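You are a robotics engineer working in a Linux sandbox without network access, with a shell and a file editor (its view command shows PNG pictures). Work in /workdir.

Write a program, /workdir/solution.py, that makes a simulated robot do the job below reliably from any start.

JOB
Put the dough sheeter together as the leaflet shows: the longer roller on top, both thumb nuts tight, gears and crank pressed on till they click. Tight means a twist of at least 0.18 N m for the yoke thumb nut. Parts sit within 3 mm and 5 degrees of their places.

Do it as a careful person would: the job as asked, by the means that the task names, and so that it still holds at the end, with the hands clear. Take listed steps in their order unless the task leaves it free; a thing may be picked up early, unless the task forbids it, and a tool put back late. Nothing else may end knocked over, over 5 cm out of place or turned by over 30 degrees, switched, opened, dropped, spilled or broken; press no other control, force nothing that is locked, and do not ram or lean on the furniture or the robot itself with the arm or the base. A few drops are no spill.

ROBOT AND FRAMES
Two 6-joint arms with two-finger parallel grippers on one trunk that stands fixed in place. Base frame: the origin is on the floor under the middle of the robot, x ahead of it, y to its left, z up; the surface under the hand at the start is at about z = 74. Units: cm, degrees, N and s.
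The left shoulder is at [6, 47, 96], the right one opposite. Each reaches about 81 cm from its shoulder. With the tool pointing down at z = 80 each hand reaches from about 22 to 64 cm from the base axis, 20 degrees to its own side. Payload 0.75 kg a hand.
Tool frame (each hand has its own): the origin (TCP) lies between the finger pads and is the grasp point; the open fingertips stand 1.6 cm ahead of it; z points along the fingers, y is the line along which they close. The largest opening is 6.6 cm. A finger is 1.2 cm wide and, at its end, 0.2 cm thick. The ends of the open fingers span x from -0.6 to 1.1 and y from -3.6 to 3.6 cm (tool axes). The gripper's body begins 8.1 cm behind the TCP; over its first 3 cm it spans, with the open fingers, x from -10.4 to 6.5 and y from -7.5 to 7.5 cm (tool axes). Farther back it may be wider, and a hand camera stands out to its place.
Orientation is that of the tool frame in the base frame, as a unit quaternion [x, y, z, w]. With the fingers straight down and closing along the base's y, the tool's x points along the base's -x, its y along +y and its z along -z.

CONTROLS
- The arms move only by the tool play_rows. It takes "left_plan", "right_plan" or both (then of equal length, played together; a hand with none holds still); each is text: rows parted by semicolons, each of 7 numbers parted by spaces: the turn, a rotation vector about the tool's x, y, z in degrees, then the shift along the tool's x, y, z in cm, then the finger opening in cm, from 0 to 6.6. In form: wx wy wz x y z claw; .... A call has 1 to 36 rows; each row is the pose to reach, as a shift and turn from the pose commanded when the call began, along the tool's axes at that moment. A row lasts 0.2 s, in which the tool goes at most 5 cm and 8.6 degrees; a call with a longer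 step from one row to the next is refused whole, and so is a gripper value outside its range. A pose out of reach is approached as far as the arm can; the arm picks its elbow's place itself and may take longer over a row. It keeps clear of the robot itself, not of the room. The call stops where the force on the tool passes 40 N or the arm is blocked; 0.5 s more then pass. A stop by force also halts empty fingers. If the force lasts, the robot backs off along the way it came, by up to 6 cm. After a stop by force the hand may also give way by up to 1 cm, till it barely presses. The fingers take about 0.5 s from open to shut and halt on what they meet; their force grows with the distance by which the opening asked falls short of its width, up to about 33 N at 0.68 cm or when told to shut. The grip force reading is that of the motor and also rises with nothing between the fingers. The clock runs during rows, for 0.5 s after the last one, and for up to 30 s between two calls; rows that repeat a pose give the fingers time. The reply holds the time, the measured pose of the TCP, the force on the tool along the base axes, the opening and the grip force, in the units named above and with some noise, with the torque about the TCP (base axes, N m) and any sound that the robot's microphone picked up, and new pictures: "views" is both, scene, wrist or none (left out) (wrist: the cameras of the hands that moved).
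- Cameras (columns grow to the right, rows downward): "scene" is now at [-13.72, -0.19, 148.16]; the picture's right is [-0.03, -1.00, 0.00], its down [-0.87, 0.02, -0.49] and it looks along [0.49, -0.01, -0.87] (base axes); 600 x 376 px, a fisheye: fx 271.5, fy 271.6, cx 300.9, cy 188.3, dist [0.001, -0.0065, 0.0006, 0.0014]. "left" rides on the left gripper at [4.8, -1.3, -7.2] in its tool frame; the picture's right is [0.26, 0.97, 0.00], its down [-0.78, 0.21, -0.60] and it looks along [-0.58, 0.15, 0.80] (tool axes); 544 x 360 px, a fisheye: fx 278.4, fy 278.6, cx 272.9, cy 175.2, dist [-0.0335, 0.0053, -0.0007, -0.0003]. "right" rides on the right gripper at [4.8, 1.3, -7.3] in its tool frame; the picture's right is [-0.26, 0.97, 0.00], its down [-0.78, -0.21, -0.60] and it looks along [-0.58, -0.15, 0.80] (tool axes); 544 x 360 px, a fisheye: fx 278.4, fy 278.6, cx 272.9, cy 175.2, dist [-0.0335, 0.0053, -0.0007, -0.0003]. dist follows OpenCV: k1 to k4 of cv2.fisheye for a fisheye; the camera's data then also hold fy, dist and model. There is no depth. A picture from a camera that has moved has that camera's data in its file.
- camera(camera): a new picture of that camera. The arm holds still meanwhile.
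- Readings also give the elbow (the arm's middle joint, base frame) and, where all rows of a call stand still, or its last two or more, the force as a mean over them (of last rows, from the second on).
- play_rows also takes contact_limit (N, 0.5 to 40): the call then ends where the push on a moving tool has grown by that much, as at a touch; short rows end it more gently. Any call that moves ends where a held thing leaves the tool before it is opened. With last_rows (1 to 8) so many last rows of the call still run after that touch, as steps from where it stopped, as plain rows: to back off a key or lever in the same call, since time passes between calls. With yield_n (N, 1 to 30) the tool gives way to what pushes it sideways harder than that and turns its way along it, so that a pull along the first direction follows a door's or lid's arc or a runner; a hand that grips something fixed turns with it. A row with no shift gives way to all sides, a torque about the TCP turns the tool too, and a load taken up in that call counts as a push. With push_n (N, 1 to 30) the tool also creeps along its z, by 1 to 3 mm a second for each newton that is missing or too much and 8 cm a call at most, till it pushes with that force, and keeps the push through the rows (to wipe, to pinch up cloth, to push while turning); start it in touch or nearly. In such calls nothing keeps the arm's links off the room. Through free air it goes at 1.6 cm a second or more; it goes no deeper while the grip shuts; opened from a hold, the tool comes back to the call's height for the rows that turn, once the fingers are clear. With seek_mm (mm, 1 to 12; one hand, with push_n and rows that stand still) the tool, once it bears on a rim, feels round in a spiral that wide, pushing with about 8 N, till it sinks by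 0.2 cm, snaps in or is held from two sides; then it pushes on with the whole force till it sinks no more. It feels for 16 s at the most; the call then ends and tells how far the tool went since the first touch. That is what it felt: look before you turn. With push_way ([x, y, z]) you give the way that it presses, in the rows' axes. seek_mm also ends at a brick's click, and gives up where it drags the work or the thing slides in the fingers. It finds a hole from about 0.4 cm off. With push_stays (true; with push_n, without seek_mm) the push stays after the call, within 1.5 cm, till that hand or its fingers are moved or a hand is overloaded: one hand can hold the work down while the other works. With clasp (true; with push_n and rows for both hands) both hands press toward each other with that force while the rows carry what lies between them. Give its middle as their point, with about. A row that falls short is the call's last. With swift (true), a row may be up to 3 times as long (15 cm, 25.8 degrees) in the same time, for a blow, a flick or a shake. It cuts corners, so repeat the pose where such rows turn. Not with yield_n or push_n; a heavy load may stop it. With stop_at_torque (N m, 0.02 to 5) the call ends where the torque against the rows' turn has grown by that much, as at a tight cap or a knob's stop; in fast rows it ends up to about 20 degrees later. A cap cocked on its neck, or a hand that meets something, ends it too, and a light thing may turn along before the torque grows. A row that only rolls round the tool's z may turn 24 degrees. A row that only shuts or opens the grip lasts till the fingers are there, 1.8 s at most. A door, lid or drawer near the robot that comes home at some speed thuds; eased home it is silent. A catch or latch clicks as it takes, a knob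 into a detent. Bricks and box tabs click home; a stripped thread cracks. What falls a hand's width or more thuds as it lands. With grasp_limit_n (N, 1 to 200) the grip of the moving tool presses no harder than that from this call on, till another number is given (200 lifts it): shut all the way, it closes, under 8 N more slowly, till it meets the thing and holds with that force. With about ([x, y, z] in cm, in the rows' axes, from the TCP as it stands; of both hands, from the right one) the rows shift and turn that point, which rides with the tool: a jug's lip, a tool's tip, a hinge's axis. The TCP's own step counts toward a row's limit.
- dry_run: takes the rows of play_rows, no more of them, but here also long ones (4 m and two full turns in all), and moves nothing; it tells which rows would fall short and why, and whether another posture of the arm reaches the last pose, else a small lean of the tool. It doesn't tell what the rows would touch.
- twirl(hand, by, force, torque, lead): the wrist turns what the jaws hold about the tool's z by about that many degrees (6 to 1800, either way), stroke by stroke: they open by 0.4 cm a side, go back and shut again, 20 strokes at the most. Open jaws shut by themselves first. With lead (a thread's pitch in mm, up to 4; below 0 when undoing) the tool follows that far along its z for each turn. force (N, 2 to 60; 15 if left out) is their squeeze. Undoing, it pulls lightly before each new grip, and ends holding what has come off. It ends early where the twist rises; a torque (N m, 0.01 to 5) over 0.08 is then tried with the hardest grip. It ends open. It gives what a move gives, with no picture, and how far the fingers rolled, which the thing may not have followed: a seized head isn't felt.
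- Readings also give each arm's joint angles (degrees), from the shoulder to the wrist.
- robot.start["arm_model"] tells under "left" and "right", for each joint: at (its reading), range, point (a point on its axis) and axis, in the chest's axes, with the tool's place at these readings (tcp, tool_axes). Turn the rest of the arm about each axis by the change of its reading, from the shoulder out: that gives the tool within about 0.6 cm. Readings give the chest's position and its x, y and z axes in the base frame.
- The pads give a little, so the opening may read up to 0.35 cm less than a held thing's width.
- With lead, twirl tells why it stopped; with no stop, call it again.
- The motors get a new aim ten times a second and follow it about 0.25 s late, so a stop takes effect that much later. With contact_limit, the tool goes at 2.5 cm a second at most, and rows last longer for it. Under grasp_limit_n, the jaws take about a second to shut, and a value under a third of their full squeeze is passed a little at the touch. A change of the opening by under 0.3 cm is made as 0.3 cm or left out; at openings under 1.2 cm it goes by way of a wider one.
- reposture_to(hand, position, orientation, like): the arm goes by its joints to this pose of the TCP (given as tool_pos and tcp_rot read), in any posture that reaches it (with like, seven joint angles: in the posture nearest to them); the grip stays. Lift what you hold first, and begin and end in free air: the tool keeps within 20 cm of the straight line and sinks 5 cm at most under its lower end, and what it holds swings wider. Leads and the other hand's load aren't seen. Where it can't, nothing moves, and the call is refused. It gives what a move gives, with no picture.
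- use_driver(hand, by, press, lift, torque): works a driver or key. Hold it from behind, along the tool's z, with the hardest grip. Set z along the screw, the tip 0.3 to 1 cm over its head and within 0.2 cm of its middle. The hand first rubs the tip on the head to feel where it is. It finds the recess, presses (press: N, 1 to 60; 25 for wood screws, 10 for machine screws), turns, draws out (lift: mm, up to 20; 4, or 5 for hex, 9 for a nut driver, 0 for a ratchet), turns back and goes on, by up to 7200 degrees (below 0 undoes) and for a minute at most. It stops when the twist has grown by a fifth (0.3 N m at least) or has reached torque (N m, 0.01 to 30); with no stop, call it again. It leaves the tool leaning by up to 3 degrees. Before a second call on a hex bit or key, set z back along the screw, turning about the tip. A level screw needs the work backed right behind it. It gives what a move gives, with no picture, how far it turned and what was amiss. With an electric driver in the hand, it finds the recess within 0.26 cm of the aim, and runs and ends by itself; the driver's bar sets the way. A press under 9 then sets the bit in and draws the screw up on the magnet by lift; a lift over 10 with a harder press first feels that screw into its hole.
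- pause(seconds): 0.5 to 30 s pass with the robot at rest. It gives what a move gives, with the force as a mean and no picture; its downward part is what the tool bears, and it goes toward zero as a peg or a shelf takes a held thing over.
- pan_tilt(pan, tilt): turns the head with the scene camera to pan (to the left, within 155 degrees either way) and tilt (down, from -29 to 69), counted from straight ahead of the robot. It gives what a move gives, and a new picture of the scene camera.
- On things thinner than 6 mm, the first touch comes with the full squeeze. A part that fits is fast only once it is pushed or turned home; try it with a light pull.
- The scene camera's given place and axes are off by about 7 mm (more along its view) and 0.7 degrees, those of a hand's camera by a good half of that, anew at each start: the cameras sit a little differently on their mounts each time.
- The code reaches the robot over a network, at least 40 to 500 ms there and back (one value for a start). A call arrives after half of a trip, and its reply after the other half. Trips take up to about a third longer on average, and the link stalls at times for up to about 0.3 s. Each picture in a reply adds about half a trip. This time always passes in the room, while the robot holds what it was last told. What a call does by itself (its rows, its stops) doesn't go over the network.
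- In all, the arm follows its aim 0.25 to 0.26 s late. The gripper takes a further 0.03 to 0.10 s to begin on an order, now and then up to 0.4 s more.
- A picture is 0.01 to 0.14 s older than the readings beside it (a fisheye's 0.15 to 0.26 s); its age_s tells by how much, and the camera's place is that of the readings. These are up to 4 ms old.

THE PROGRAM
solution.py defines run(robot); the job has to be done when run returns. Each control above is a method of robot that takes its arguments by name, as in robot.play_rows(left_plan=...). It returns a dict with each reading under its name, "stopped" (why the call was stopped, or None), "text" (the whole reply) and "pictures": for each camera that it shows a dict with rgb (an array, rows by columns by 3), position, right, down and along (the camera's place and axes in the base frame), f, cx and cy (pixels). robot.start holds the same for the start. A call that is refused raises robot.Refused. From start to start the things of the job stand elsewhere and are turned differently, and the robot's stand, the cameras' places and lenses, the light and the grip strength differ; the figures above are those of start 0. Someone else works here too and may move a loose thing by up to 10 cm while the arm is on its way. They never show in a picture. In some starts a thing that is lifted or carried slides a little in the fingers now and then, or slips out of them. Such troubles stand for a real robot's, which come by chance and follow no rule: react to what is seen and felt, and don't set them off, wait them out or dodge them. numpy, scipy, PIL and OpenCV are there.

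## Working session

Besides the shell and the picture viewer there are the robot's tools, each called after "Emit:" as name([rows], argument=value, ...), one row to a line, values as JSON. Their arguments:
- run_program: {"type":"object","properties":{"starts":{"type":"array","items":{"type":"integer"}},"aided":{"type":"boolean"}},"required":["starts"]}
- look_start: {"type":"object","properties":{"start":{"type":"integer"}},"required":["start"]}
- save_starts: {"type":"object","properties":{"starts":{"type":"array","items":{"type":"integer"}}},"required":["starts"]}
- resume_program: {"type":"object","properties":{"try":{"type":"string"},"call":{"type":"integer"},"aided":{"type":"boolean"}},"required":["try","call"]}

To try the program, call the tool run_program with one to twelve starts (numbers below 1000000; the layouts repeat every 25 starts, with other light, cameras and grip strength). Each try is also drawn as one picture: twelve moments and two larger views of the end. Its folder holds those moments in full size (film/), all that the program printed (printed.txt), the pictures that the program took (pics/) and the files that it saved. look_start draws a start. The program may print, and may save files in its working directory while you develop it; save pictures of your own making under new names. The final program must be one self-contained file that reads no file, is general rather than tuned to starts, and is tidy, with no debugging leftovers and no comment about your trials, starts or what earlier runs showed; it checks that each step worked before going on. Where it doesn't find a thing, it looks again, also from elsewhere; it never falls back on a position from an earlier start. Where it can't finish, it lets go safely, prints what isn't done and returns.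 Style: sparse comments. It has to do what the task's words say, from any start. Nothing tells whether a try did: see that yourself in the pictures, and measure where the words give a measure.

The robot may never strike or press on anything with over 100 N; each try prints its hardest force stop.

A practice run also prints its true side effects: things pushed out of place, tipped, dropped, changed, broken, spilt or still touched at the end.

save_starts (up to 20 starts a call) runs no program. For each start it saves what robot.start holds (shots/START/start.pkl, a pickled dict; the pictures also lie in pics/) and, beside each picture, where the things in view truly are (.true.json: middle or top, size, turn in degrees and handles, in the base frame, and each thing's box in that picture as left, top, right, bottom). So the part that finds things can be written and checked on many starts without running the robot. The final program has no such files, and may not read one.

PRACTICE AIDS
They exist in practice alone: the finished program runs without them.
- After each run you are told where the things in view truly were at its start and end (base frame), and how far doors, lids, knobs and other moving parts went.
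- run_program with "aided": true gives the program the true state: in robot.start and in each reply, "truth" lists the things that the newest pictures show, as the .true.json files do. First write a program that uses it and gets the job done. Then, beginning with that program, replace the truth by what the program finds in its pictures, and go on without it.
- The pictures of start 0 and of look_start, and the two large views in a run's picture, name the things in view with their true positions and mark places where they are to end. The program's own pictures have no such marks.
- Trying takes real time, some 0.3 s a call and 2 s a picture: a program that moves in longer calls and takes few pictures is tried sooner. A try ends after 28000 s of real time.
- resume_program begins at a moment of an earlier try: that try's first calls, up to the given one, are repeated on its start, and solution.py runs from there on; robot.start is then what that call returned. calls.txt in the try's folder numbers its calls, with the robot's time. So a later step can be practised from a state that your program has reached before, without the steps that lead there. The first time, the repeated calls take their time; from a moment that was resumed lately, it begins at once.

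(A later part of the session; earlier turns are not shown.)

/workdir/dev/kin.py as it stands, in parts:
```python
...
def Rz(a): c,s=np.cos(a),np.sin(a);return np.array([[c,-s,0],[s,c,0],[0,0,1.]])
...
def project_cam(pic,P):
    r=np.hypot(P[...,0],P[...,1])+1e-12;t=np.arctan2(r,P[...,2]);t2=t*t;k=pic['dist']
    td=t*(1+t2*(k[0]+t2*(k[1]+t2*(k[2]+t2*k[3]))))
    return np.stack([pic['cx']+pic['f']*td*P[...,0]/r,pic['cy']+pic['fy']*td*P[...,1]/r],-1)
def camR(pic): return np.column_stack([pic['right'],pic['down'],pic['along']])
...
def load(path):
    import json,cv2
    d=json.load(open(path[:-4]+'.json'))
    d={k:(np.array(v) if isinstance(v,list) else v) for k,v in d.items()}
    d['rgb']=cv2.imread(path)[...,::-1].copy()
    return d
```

View /workdir/tmp/m.png

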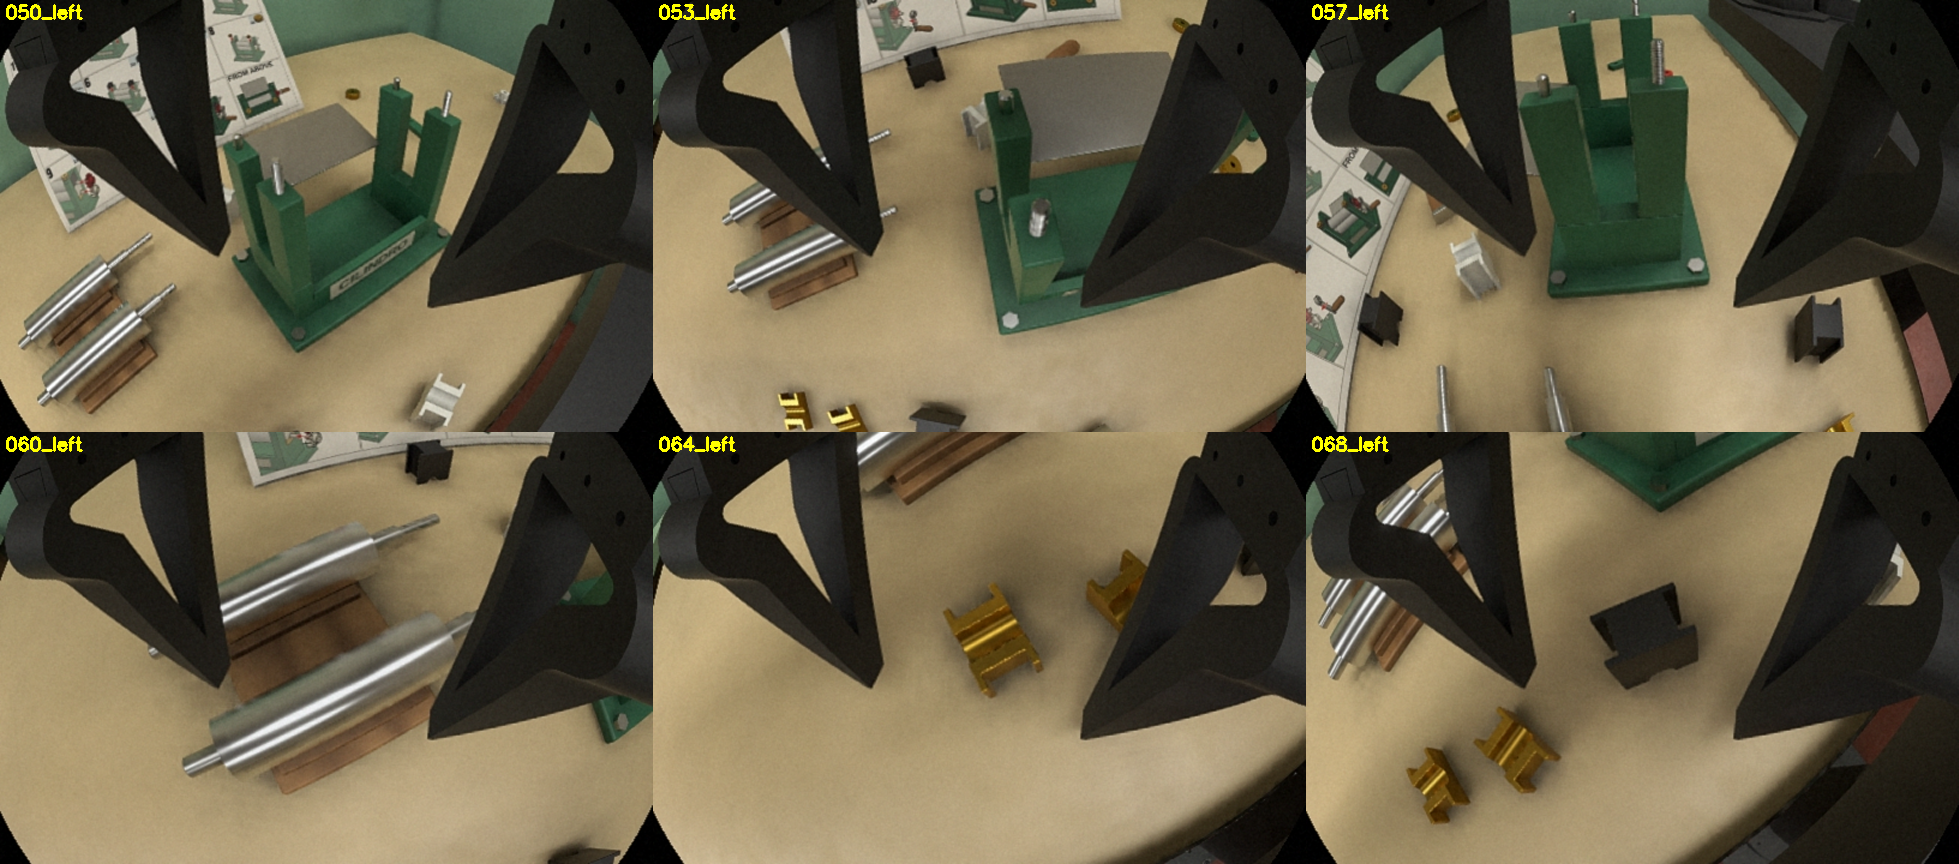

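View /workdir/runs/006_start0/film.png

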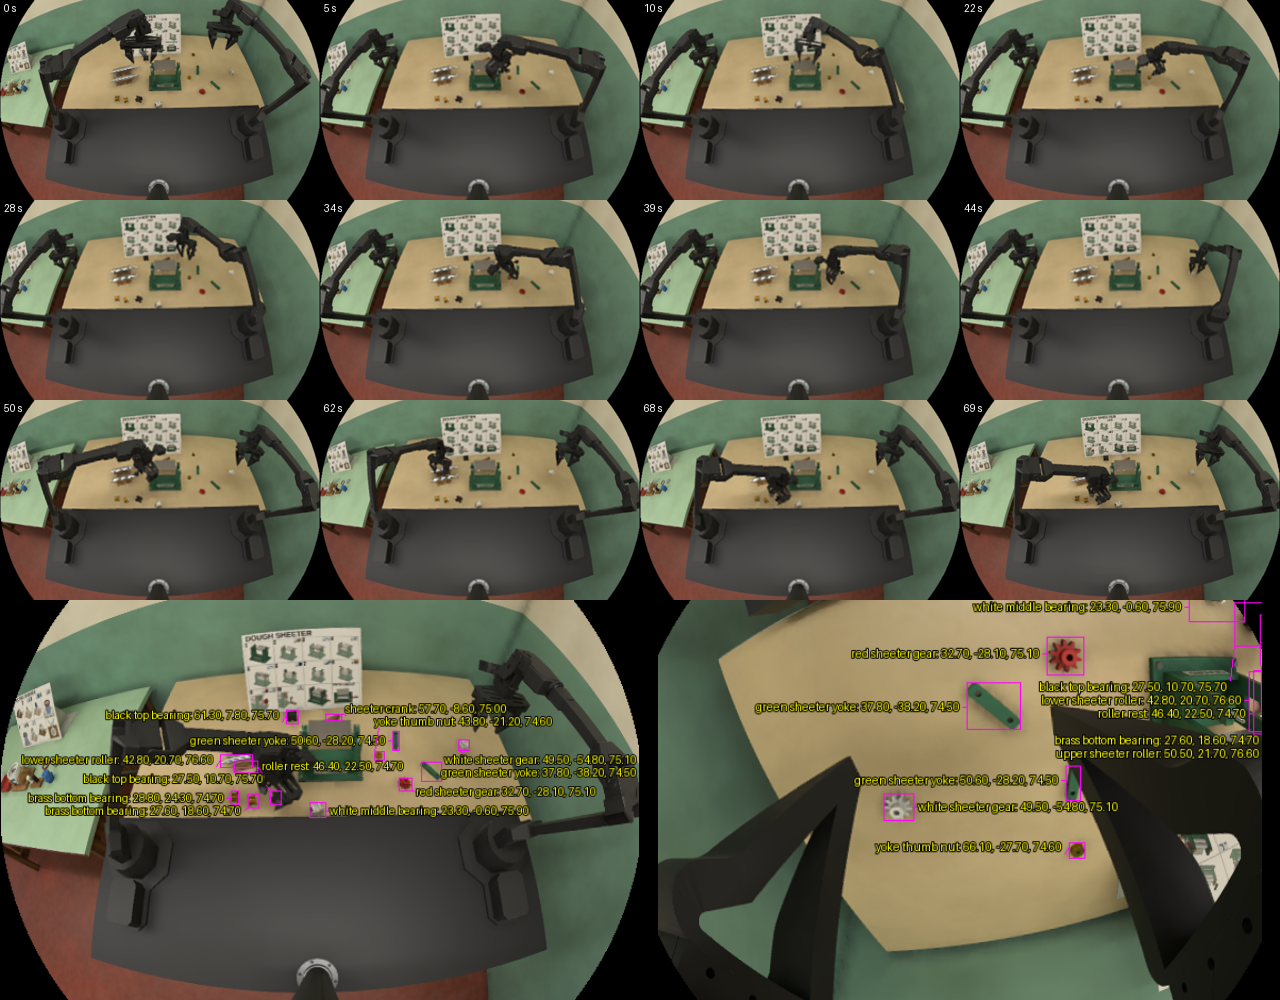

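```bash
cd /workdir; cat > dev/ba0.py <<'E'
from kin import *
from scipy.optimize import least_squares
import pickle
np.set_printoptions(suppress=True,precision=2,linewidth=200)
D='/workdir/runs/006_start0/pics/'
obs={
'004_right':((0,0),dict(bFL=(235,254),bFR=(409,346),sL=(230,109),pL=(281,85),nut=(508,297),yoke1=(567,276))),
'008_right':((653,0),dict(bFR=(1098,315),sL=(841,91),pL=(876,73),pR=(1106,89),red=(1242,325),yoke2=(1271,284))),
'012_right':((1306,0),dict(bFL=(1568,288),pL=(1502,169),red=(1882,247),yoke2=(1924,188))),
'015_right':((0,432),dict(bFR=(316,749),sR=(346,685),pR=(416,563),pL=(151,441),red=(450,849),yoke1=(518,674),yoke2=(533,826),white=(637,775))),
'019_right':((653,432),dict(bFL=(903,564),bFR=(988,739),sR=(917,664),pR=(1065,593),sL=(835,451),nut=(1135,763),yoke1=(1232,786))),
'023_right':((1306,432),dict(bFR=(1553,741),bRR=(1703,769),sR=(1632,494),sL=(1653,446),pL=(1719,476))),
'026_right':((0,864),dict(bFR=(327,1239),bRR=(482,1149),sR=(206,956),pR=(325,916),nut=(546,1247))),
'030_right':((653,864),dict(bFR=(975,1207),bRR=(1098,1210),sR=(884,1074),pR=(998,1073),sL=(960,927),pL=(1030,917))),
'034_right':((1306,864),dict(bFR=(1583,970),red=(1535,1229),yoke2=(1847,1218))),
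'037_right':((0,1296),dict(bFR=(225,1505),bRR=(401,1397),yoke1=(616,1555),bFL=(134,1333))),
'041_right':((653,1296),dict(bFR=(868,1508),bRR=(1011,1403),yoke1=(1231,1508),nut=(1094,1496))),
'050_left':((0,0),dict(bRL=(240,257),bFL=(298,333),bFR=(442,231),sL=(276,160),pL=(237,138),pR=(397,79),sR=(449,93),nut2=(352,92))),
'053_left':((653,0),dict(bRL=(987,194),bFL=(1010,321),sL=(1040,208),pL=(1006,95),nut2=(1182,23),nut=(1232,163))),
'057_left':((1306,0),dict(bRL=(1558,277),bFL=(1695,266),pL=(1542,77),sL=(1658,42),pR=(1573,13))),
}
K=dict(nut=(43.8,-21.2,75.2),nut2=(66.1,-27.7,75.2),yoke1=(50.6,-28.2,75),yoke2=(37.8,-38.2,75),red=(32.7,-28.1,76.2),white=(49.5,-54.8,76.2))
pics={k:load(D+k+'.png') for k in obs}
def pts(x):
    fx,fy,yaw,bx,by,bz,sx,px,cy,sz,pz=x[:11]
    L=dict(bFL=(-bx,by,bz),bFR=(-bx,-by,bz),bRL=(bx,by,bz),bRR=(bx,-by,bz),sL=(-sx,cy,sz),sR=(-sx,-cy,sz),pL=(px,cy,pz),pR=(px,-cy,pz))
    P={k:Rz(yaw)@np.array(v)+[fx,fy,74] for k,v in L.items()};P.update({k:np.array(v) for k,v in K.items()});return P
def cam(k,d):
    p=pics[k];return p['position']+d[:3],Rot.from_rotvec(d[3:]).as_matrix()@camR(p)
def res(x):
    P=pts(x);r=[]
    for i,(k,(o,ob)) in enumerate(obs.items()):
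        d=x[11+6*i:17+6*i];c,R=cam(k,d)
        for n,uv in ob.items():
            u=np.array([543-((uv[0]-o[0]+.5)/1.2-.5),359-((uv[1]-o[1]+.5)/1.2-.5)])
            r+=list(project_cam(pics[k],(P[n]-c)@R)-u)
        r+=list(d[:3]/3)+list(d[3:]/.2)
    return np.array(r)
x0=np.r_[40,-3.5,0,5,9,1.5,2.8,2.8,7,16,15,np.zeros(6*len(obs))]
s=least_squares(res,x0,loss='soft_l1');print(s.x[:11],np.degrees(s.x[2]),np.sqrt(np.mean(s.fun**2)),np.abs(s.fun).max())
out={}
for i,k in enumerate(obs):
    d=s.x[11+6*i:17+6*i];print(k,d[:3],np.degrees(d[3:]));out[k]=cam(k,d)
pickle.dump((s.x[:11],out),open('/workdir/tmp/ba0.pkl','wb'))
E
cd dev; python3 ba0.py
```

```text
[40.04 -4.93 -0.    5.02  9.04  1.73  2.98  2.55  7.33 17.02 16.02] -0.026130603857478365 11.38923109316977 175.2858281783939
004_right [-0.34 -0.29 -0.05] [0.5  1.06 1.19]
008_right [ 0.86 -0.01  0.06] [-1.49  2.59  0.49]
012_right [ 0.54 -0.5   0.69] [2.34 1.67 2.75]
015_right [ 0.64 -0.32  0.57] [1.64 4.07 1.78]
019_right [ 0.14 -0.21  0.34] [1.79 3.   2.01]
023_right [-0.21 -0.33 -0.28] [0.54 1.47 0.37]
026_right [0.17 0.01 0.04] [ 4.11 -0.23  0.74]
030_right [ 0.08 -0.28  0.3 ] [2.65 2.49 2.88]
034_right [-2.74  8.87 -8.41] [-40.65   6.93 -37.89]
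037_right [ 0.15 -0.09 -0.03] [1.15 2.66 0.56]
041_right [-0.02  0.25 -0.14] [0.4  1.97 0.18]
050_left [-0.12  0.04 -0.08] [ 1.46 -1.56 -0.21]
053_left [-0.45 -0.27  0.14] [ 2.38 -1.61  0.34]
057_left [-0.25  0.23  0.27] [ 1.49 -1.48  0.32]
```

```bash
cd /workdir/dev; sed -i "s/red=(1535,1229),yoke2=(1847,1218)/red=(1535,1229),yoke1=(1847,1218)/" ba0.py; python3 ba0.py | head -12
cat > vis.py <<'E'
import numpy as np, cv2
from scipy.spatial import ConvexHull
from kin import *

def box(x0,x1,y0,y1,z0,z1):
    return np.array([[x,y,z] for x in (x0,x1) for y in (y0,y1) for z in (z0,z1)],float)
def prism(poly,a,b,axis=2):
    P=np.array([[u,v,w] for u,v in poly for w in (a,b)],float)
    return P[:,{2:[0,1,2],0:[2,0,1],1:[0,2,1]}[axis]]
def cyl(r,a,b,at=(0,0),axis=2,n=24,r2=None):
    t=np.arange(n)*2*np.pi/n;k=2/(1+np.cos(np.pi/n)) if n>8 else 1
    P=np.vstack([np.c_[at[0]+k*rr*np.cos(t),at[1]+k*rr*np.sin(t),np.full(n,w)] for rr,w in ((r,a),(r if r2 is None else r2,b))])
    return P[:,{2:[0,1,2],0:[2,0,1],1:[0,2,1]}[axis]]

class Shape:
    """Union of convex solids, with sample points along its edges."""
    def __init__(s,solids,step=0.25,marks=(),mute=()):
        s.solids=solids;planes=[];S=[]
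        for k,V in enumerate(solids):
            h=ConvexHull(V);eq=np.round(h.equations,5)+0.0
            u,idx=np.unique(np.round(eq,3),axis=0,return_inverse=True)
            planes.append(np.array([eq[idx==i][0] for i in range(len(u))]))
            if k in mute: continue
            for i,nb in enumerate(h.neighbors):
                for j in nb:
                    if j>i and eq[i,:3]@eq[j,:3]<0.9995:
                        a,b=V[np.intersect1d(h.simplices[i],h.simplices[j])]
                        L=np.linalg.norm(b-a);m=max(1,int(round(L/step)))
                        for t in (np.arange(m)+.5)/m:
                            S.append(np.r_[a+t*(b-a),(b-a)/L,eq[i,:3],eq[j,:3],k])
        s.planes=np.vstack(planes);s.first=np.cumsum([0]+[len(p) for p in planes[:-1]])
        S=np.array(S).reshape(-1,13)
        if len(S):
            P,A,B=S[:,:3],S[:,6:9],S[:,9:12];T=S[:,3:6]
            out=(A+B)/np.linalg.norm(A+B,axis=1)[:,None];side=np.cross(T,out)
            ring=np.array([s.inside(P+0.02*(np.cos(t)*out+np.sin(t)*side)) for t in (np.arange(12)+.3)*np.pi/6])
            n=ring.sum(0);smooth=(A*B).sum(1)>0.9
            keep=np.where(smooth,n<=6,(n!=6)&(n<11))
            S=S[keep];sil=smooth[keep]
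        else: sil=np.zeros(0,bool)
        M=[np.r_[p,t,n,n,-1] for p,t,n in marks]
        if M: S=np.vstack([S,M]);sil=np.r_[sil,np.zeros(len(M),bool)]
        s.P,s.T,s.A,s.B,s.owner,s.sil=S[:,:3],S[:,3:6],S[:,6:9],S[:,9:12],S[:,12].astype(int),sil
    def inside(s,P):
        return (np.maximum.reduceat(P@s.planes[:,:3].T+s.planes[:,3],s.first,axis=1)<0).any(1)
    def hides(s,eye,P,grow=-0.01):
        d0=(s.planes[:,:3]@eye+s.planes[:,3]-grow)[None];d1=P@s.planes[:,:3].T+s.planes[:,3]-grow
        t=d0/np.where(np.abs(d0-d1)<1e-9,1e-9,d0-d1)
        enter=np.maximum.reduceat(np.where(d0>0,np.where(d1>0,2,t),0),s.first,axis=1)
        leave=np.minimum.reduceat(np.where((d1>0)&(d0<=0),t,1),s.first,axis=1)
        return (enter<leave).any(1)
    def visible(s,eye):
        v=eye-s.P;a=(v*s.A).sum(1)>0;b=(v*s.B).sum(1)>0
        i=np.flatnonzero(np.where(s.sil,a!=b,a|b))
        return i[~s.hides(eye,s.P[i])]
def circle(c,r,n,step=0.15):
    c=np.array(c,float);n=np.array(n,float);u=np.cross(n,[.3,.5,.8]);u/=np.linalg.norm(u);v=np.cross(n,u)
    m=max(8,int(2*np.pi*r/step))
    return [(c+r*(np.cos(t)*u+np.sin(t)*v),np.cos(t)*v-np.sin(t)*u,n) for t in np.arange(m)*2*np.pi/m]
def outline(pts,n,step=0.25):
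    pts=np.array(pts,float);out=[]
    for a,b in zip(pts,np.roll(pts,-1,0)):
        L=np.linalg.norm(b-a);m=max(1,int(round(L/step)))
        out+=[(a+t*(b-a),(b-a)/L,np.array(n,float)) for t in (np.arange(m)+.5)/m]
    return out
def T4(R=np.eye(3),p=(0,0,0)):
    T=np.eye(4);T[:3,:3]=R;T[:3,3]=p;return T
def inv(T): return T4(T[:3,:3].T,-T[:3,:3].T@T[:3,3])
def app(T,P): return P@T[:3,:3].T+T[:3,3]
def twist(d): return T4(Rot.from_rotvec(d[3:]).as_matrix(),d[:3])
def draw(pic,items,sc=3,roi=None,rot=True,gamma=0.7):
    im=(255*(pic['rgb'][...,::-1]/255.)**gamma).astype(np.uint8)
    im=cv2.resize(im,None,fx=sc,fy=sc,interpolation=cv2.INTER_CUBIC)
    for it in items:
        sh,T=it[:2];col=it[2] if len(it)>2 else (255,0,255)
        i=sh.visible(inv(T)[:3,3])
        for u in project_cam(pic,app(T,sh.P[i])):
            cv2.circle(im,(int((u[0]+.5)*sc*8-4),int((u[1]+.5)*sc*8-4)),8,col,-1,cv2.LINE_AA,3)
    if roi is not None:
        x0,y0,x1,y1=[int(v*sc) for v in roi]
        im=cv2.copyMakeBorder(im,1000,1000,1000,1000,0)[y0+1000:y1+1000,x0+1000:x1+1000]
    return im[::-1,::-1].copy() if rot else im
def tile(ims,cols):
    H=max(i.shape[0] for i in ims);W=max(i.shape[1] for i in ims)
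    ims=[cv2.copyMakeBorder(i,0,H-i.shape[0],0,W-i.shape[1],0) for i in ims]
    while len(ims)%cols: ims.append(np.zeros_like(ims[0]))
    return np.vstack([np.hstack(ims[i:i+cols]) for i in range(0,len(ims),cols)])
E
cat > fr0.py <<'E'
from vis import *
import pickle
x,cams=pickle.load(open('/workdir/tmp/ba0.pkl','rb'))
F=T4(Rz(x[2]),[x[0],x[1],74])
def frame(bx=6,by=10,bz=1.5,y0=6.5,y1=8.1,xi=1.3,xo=4,top=15,floor=6):
    S=[box(-bx,bx,-by,by,0,bz)]
    for s in (1,-1):
        a,b=sorted((s*y0,s*y1))
        S+=[box(-xo,xo,a,b,bz,floor),box(-xo,-xi,a,b,floor,top),box(xi,xo,a,b,floor,top),cyl(.3,top,17,(-2.8,s*7.3)),cyl(.25,top,16,(2.8,s*7.3))]
        S+=[cyl(.45,bz,1.8,(t*5,s*9),n=12) for t in (1,-1)]
    return Shape(S)
sh=frame();ims=[]
for k in ['008_right','023_right','026_right','050_left']:
    pic=load(f'/workdir/runs/006_start0/pics/{k}.png');c,R=cams[k]
    ims.append(draw(pic,[(sh,inv(T4(R,c))@F)],sc=3,roi=(130,20,430,350)))
cv2.imwrite('/workdir/tmp/m.png',tile(ims,2))
E
python3 fr0.py
```

```text
[39.99 -4.8  -0.    5.06  9.1   1.74  2.97  2.6   7.38 17.15 16.13] -0.07356469402022464 0.6468479337119147 3.196074979107408
004_right [-0.42 -0.2   0.19] [0.49 1.24 1.18]
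008_right [0.72 0.02 0.26] [-1.37  2.7   0.72]
012_right [ 0.59 -0.36  0.87] [2.38 1.86 2.87]
015_right [ 0.63 -0.28  0.74] [1.77 4.21 1.87]
019_right [ 0.13 -0.15  0.52] [1.8  3.11 1.98]
023_right [-0.24 -0.32 -0.13] [0.54 1.6  0.34]
026_right [ 0.15 -0.    0.2 ] [ 3.95 -0.11  0.81]
030_right [ 0.12 -0.26  0.46] [2.66 2.59 2.82]
034_right [-0.31 -0.62 -0.03] [1.22 2.74 0.33]
037_right [ 0.09 -0.06  0.07] [1.15 2.75 0.56]
041_right [0.03 0.16 0.06] [0.54 2.45 0.44]
```

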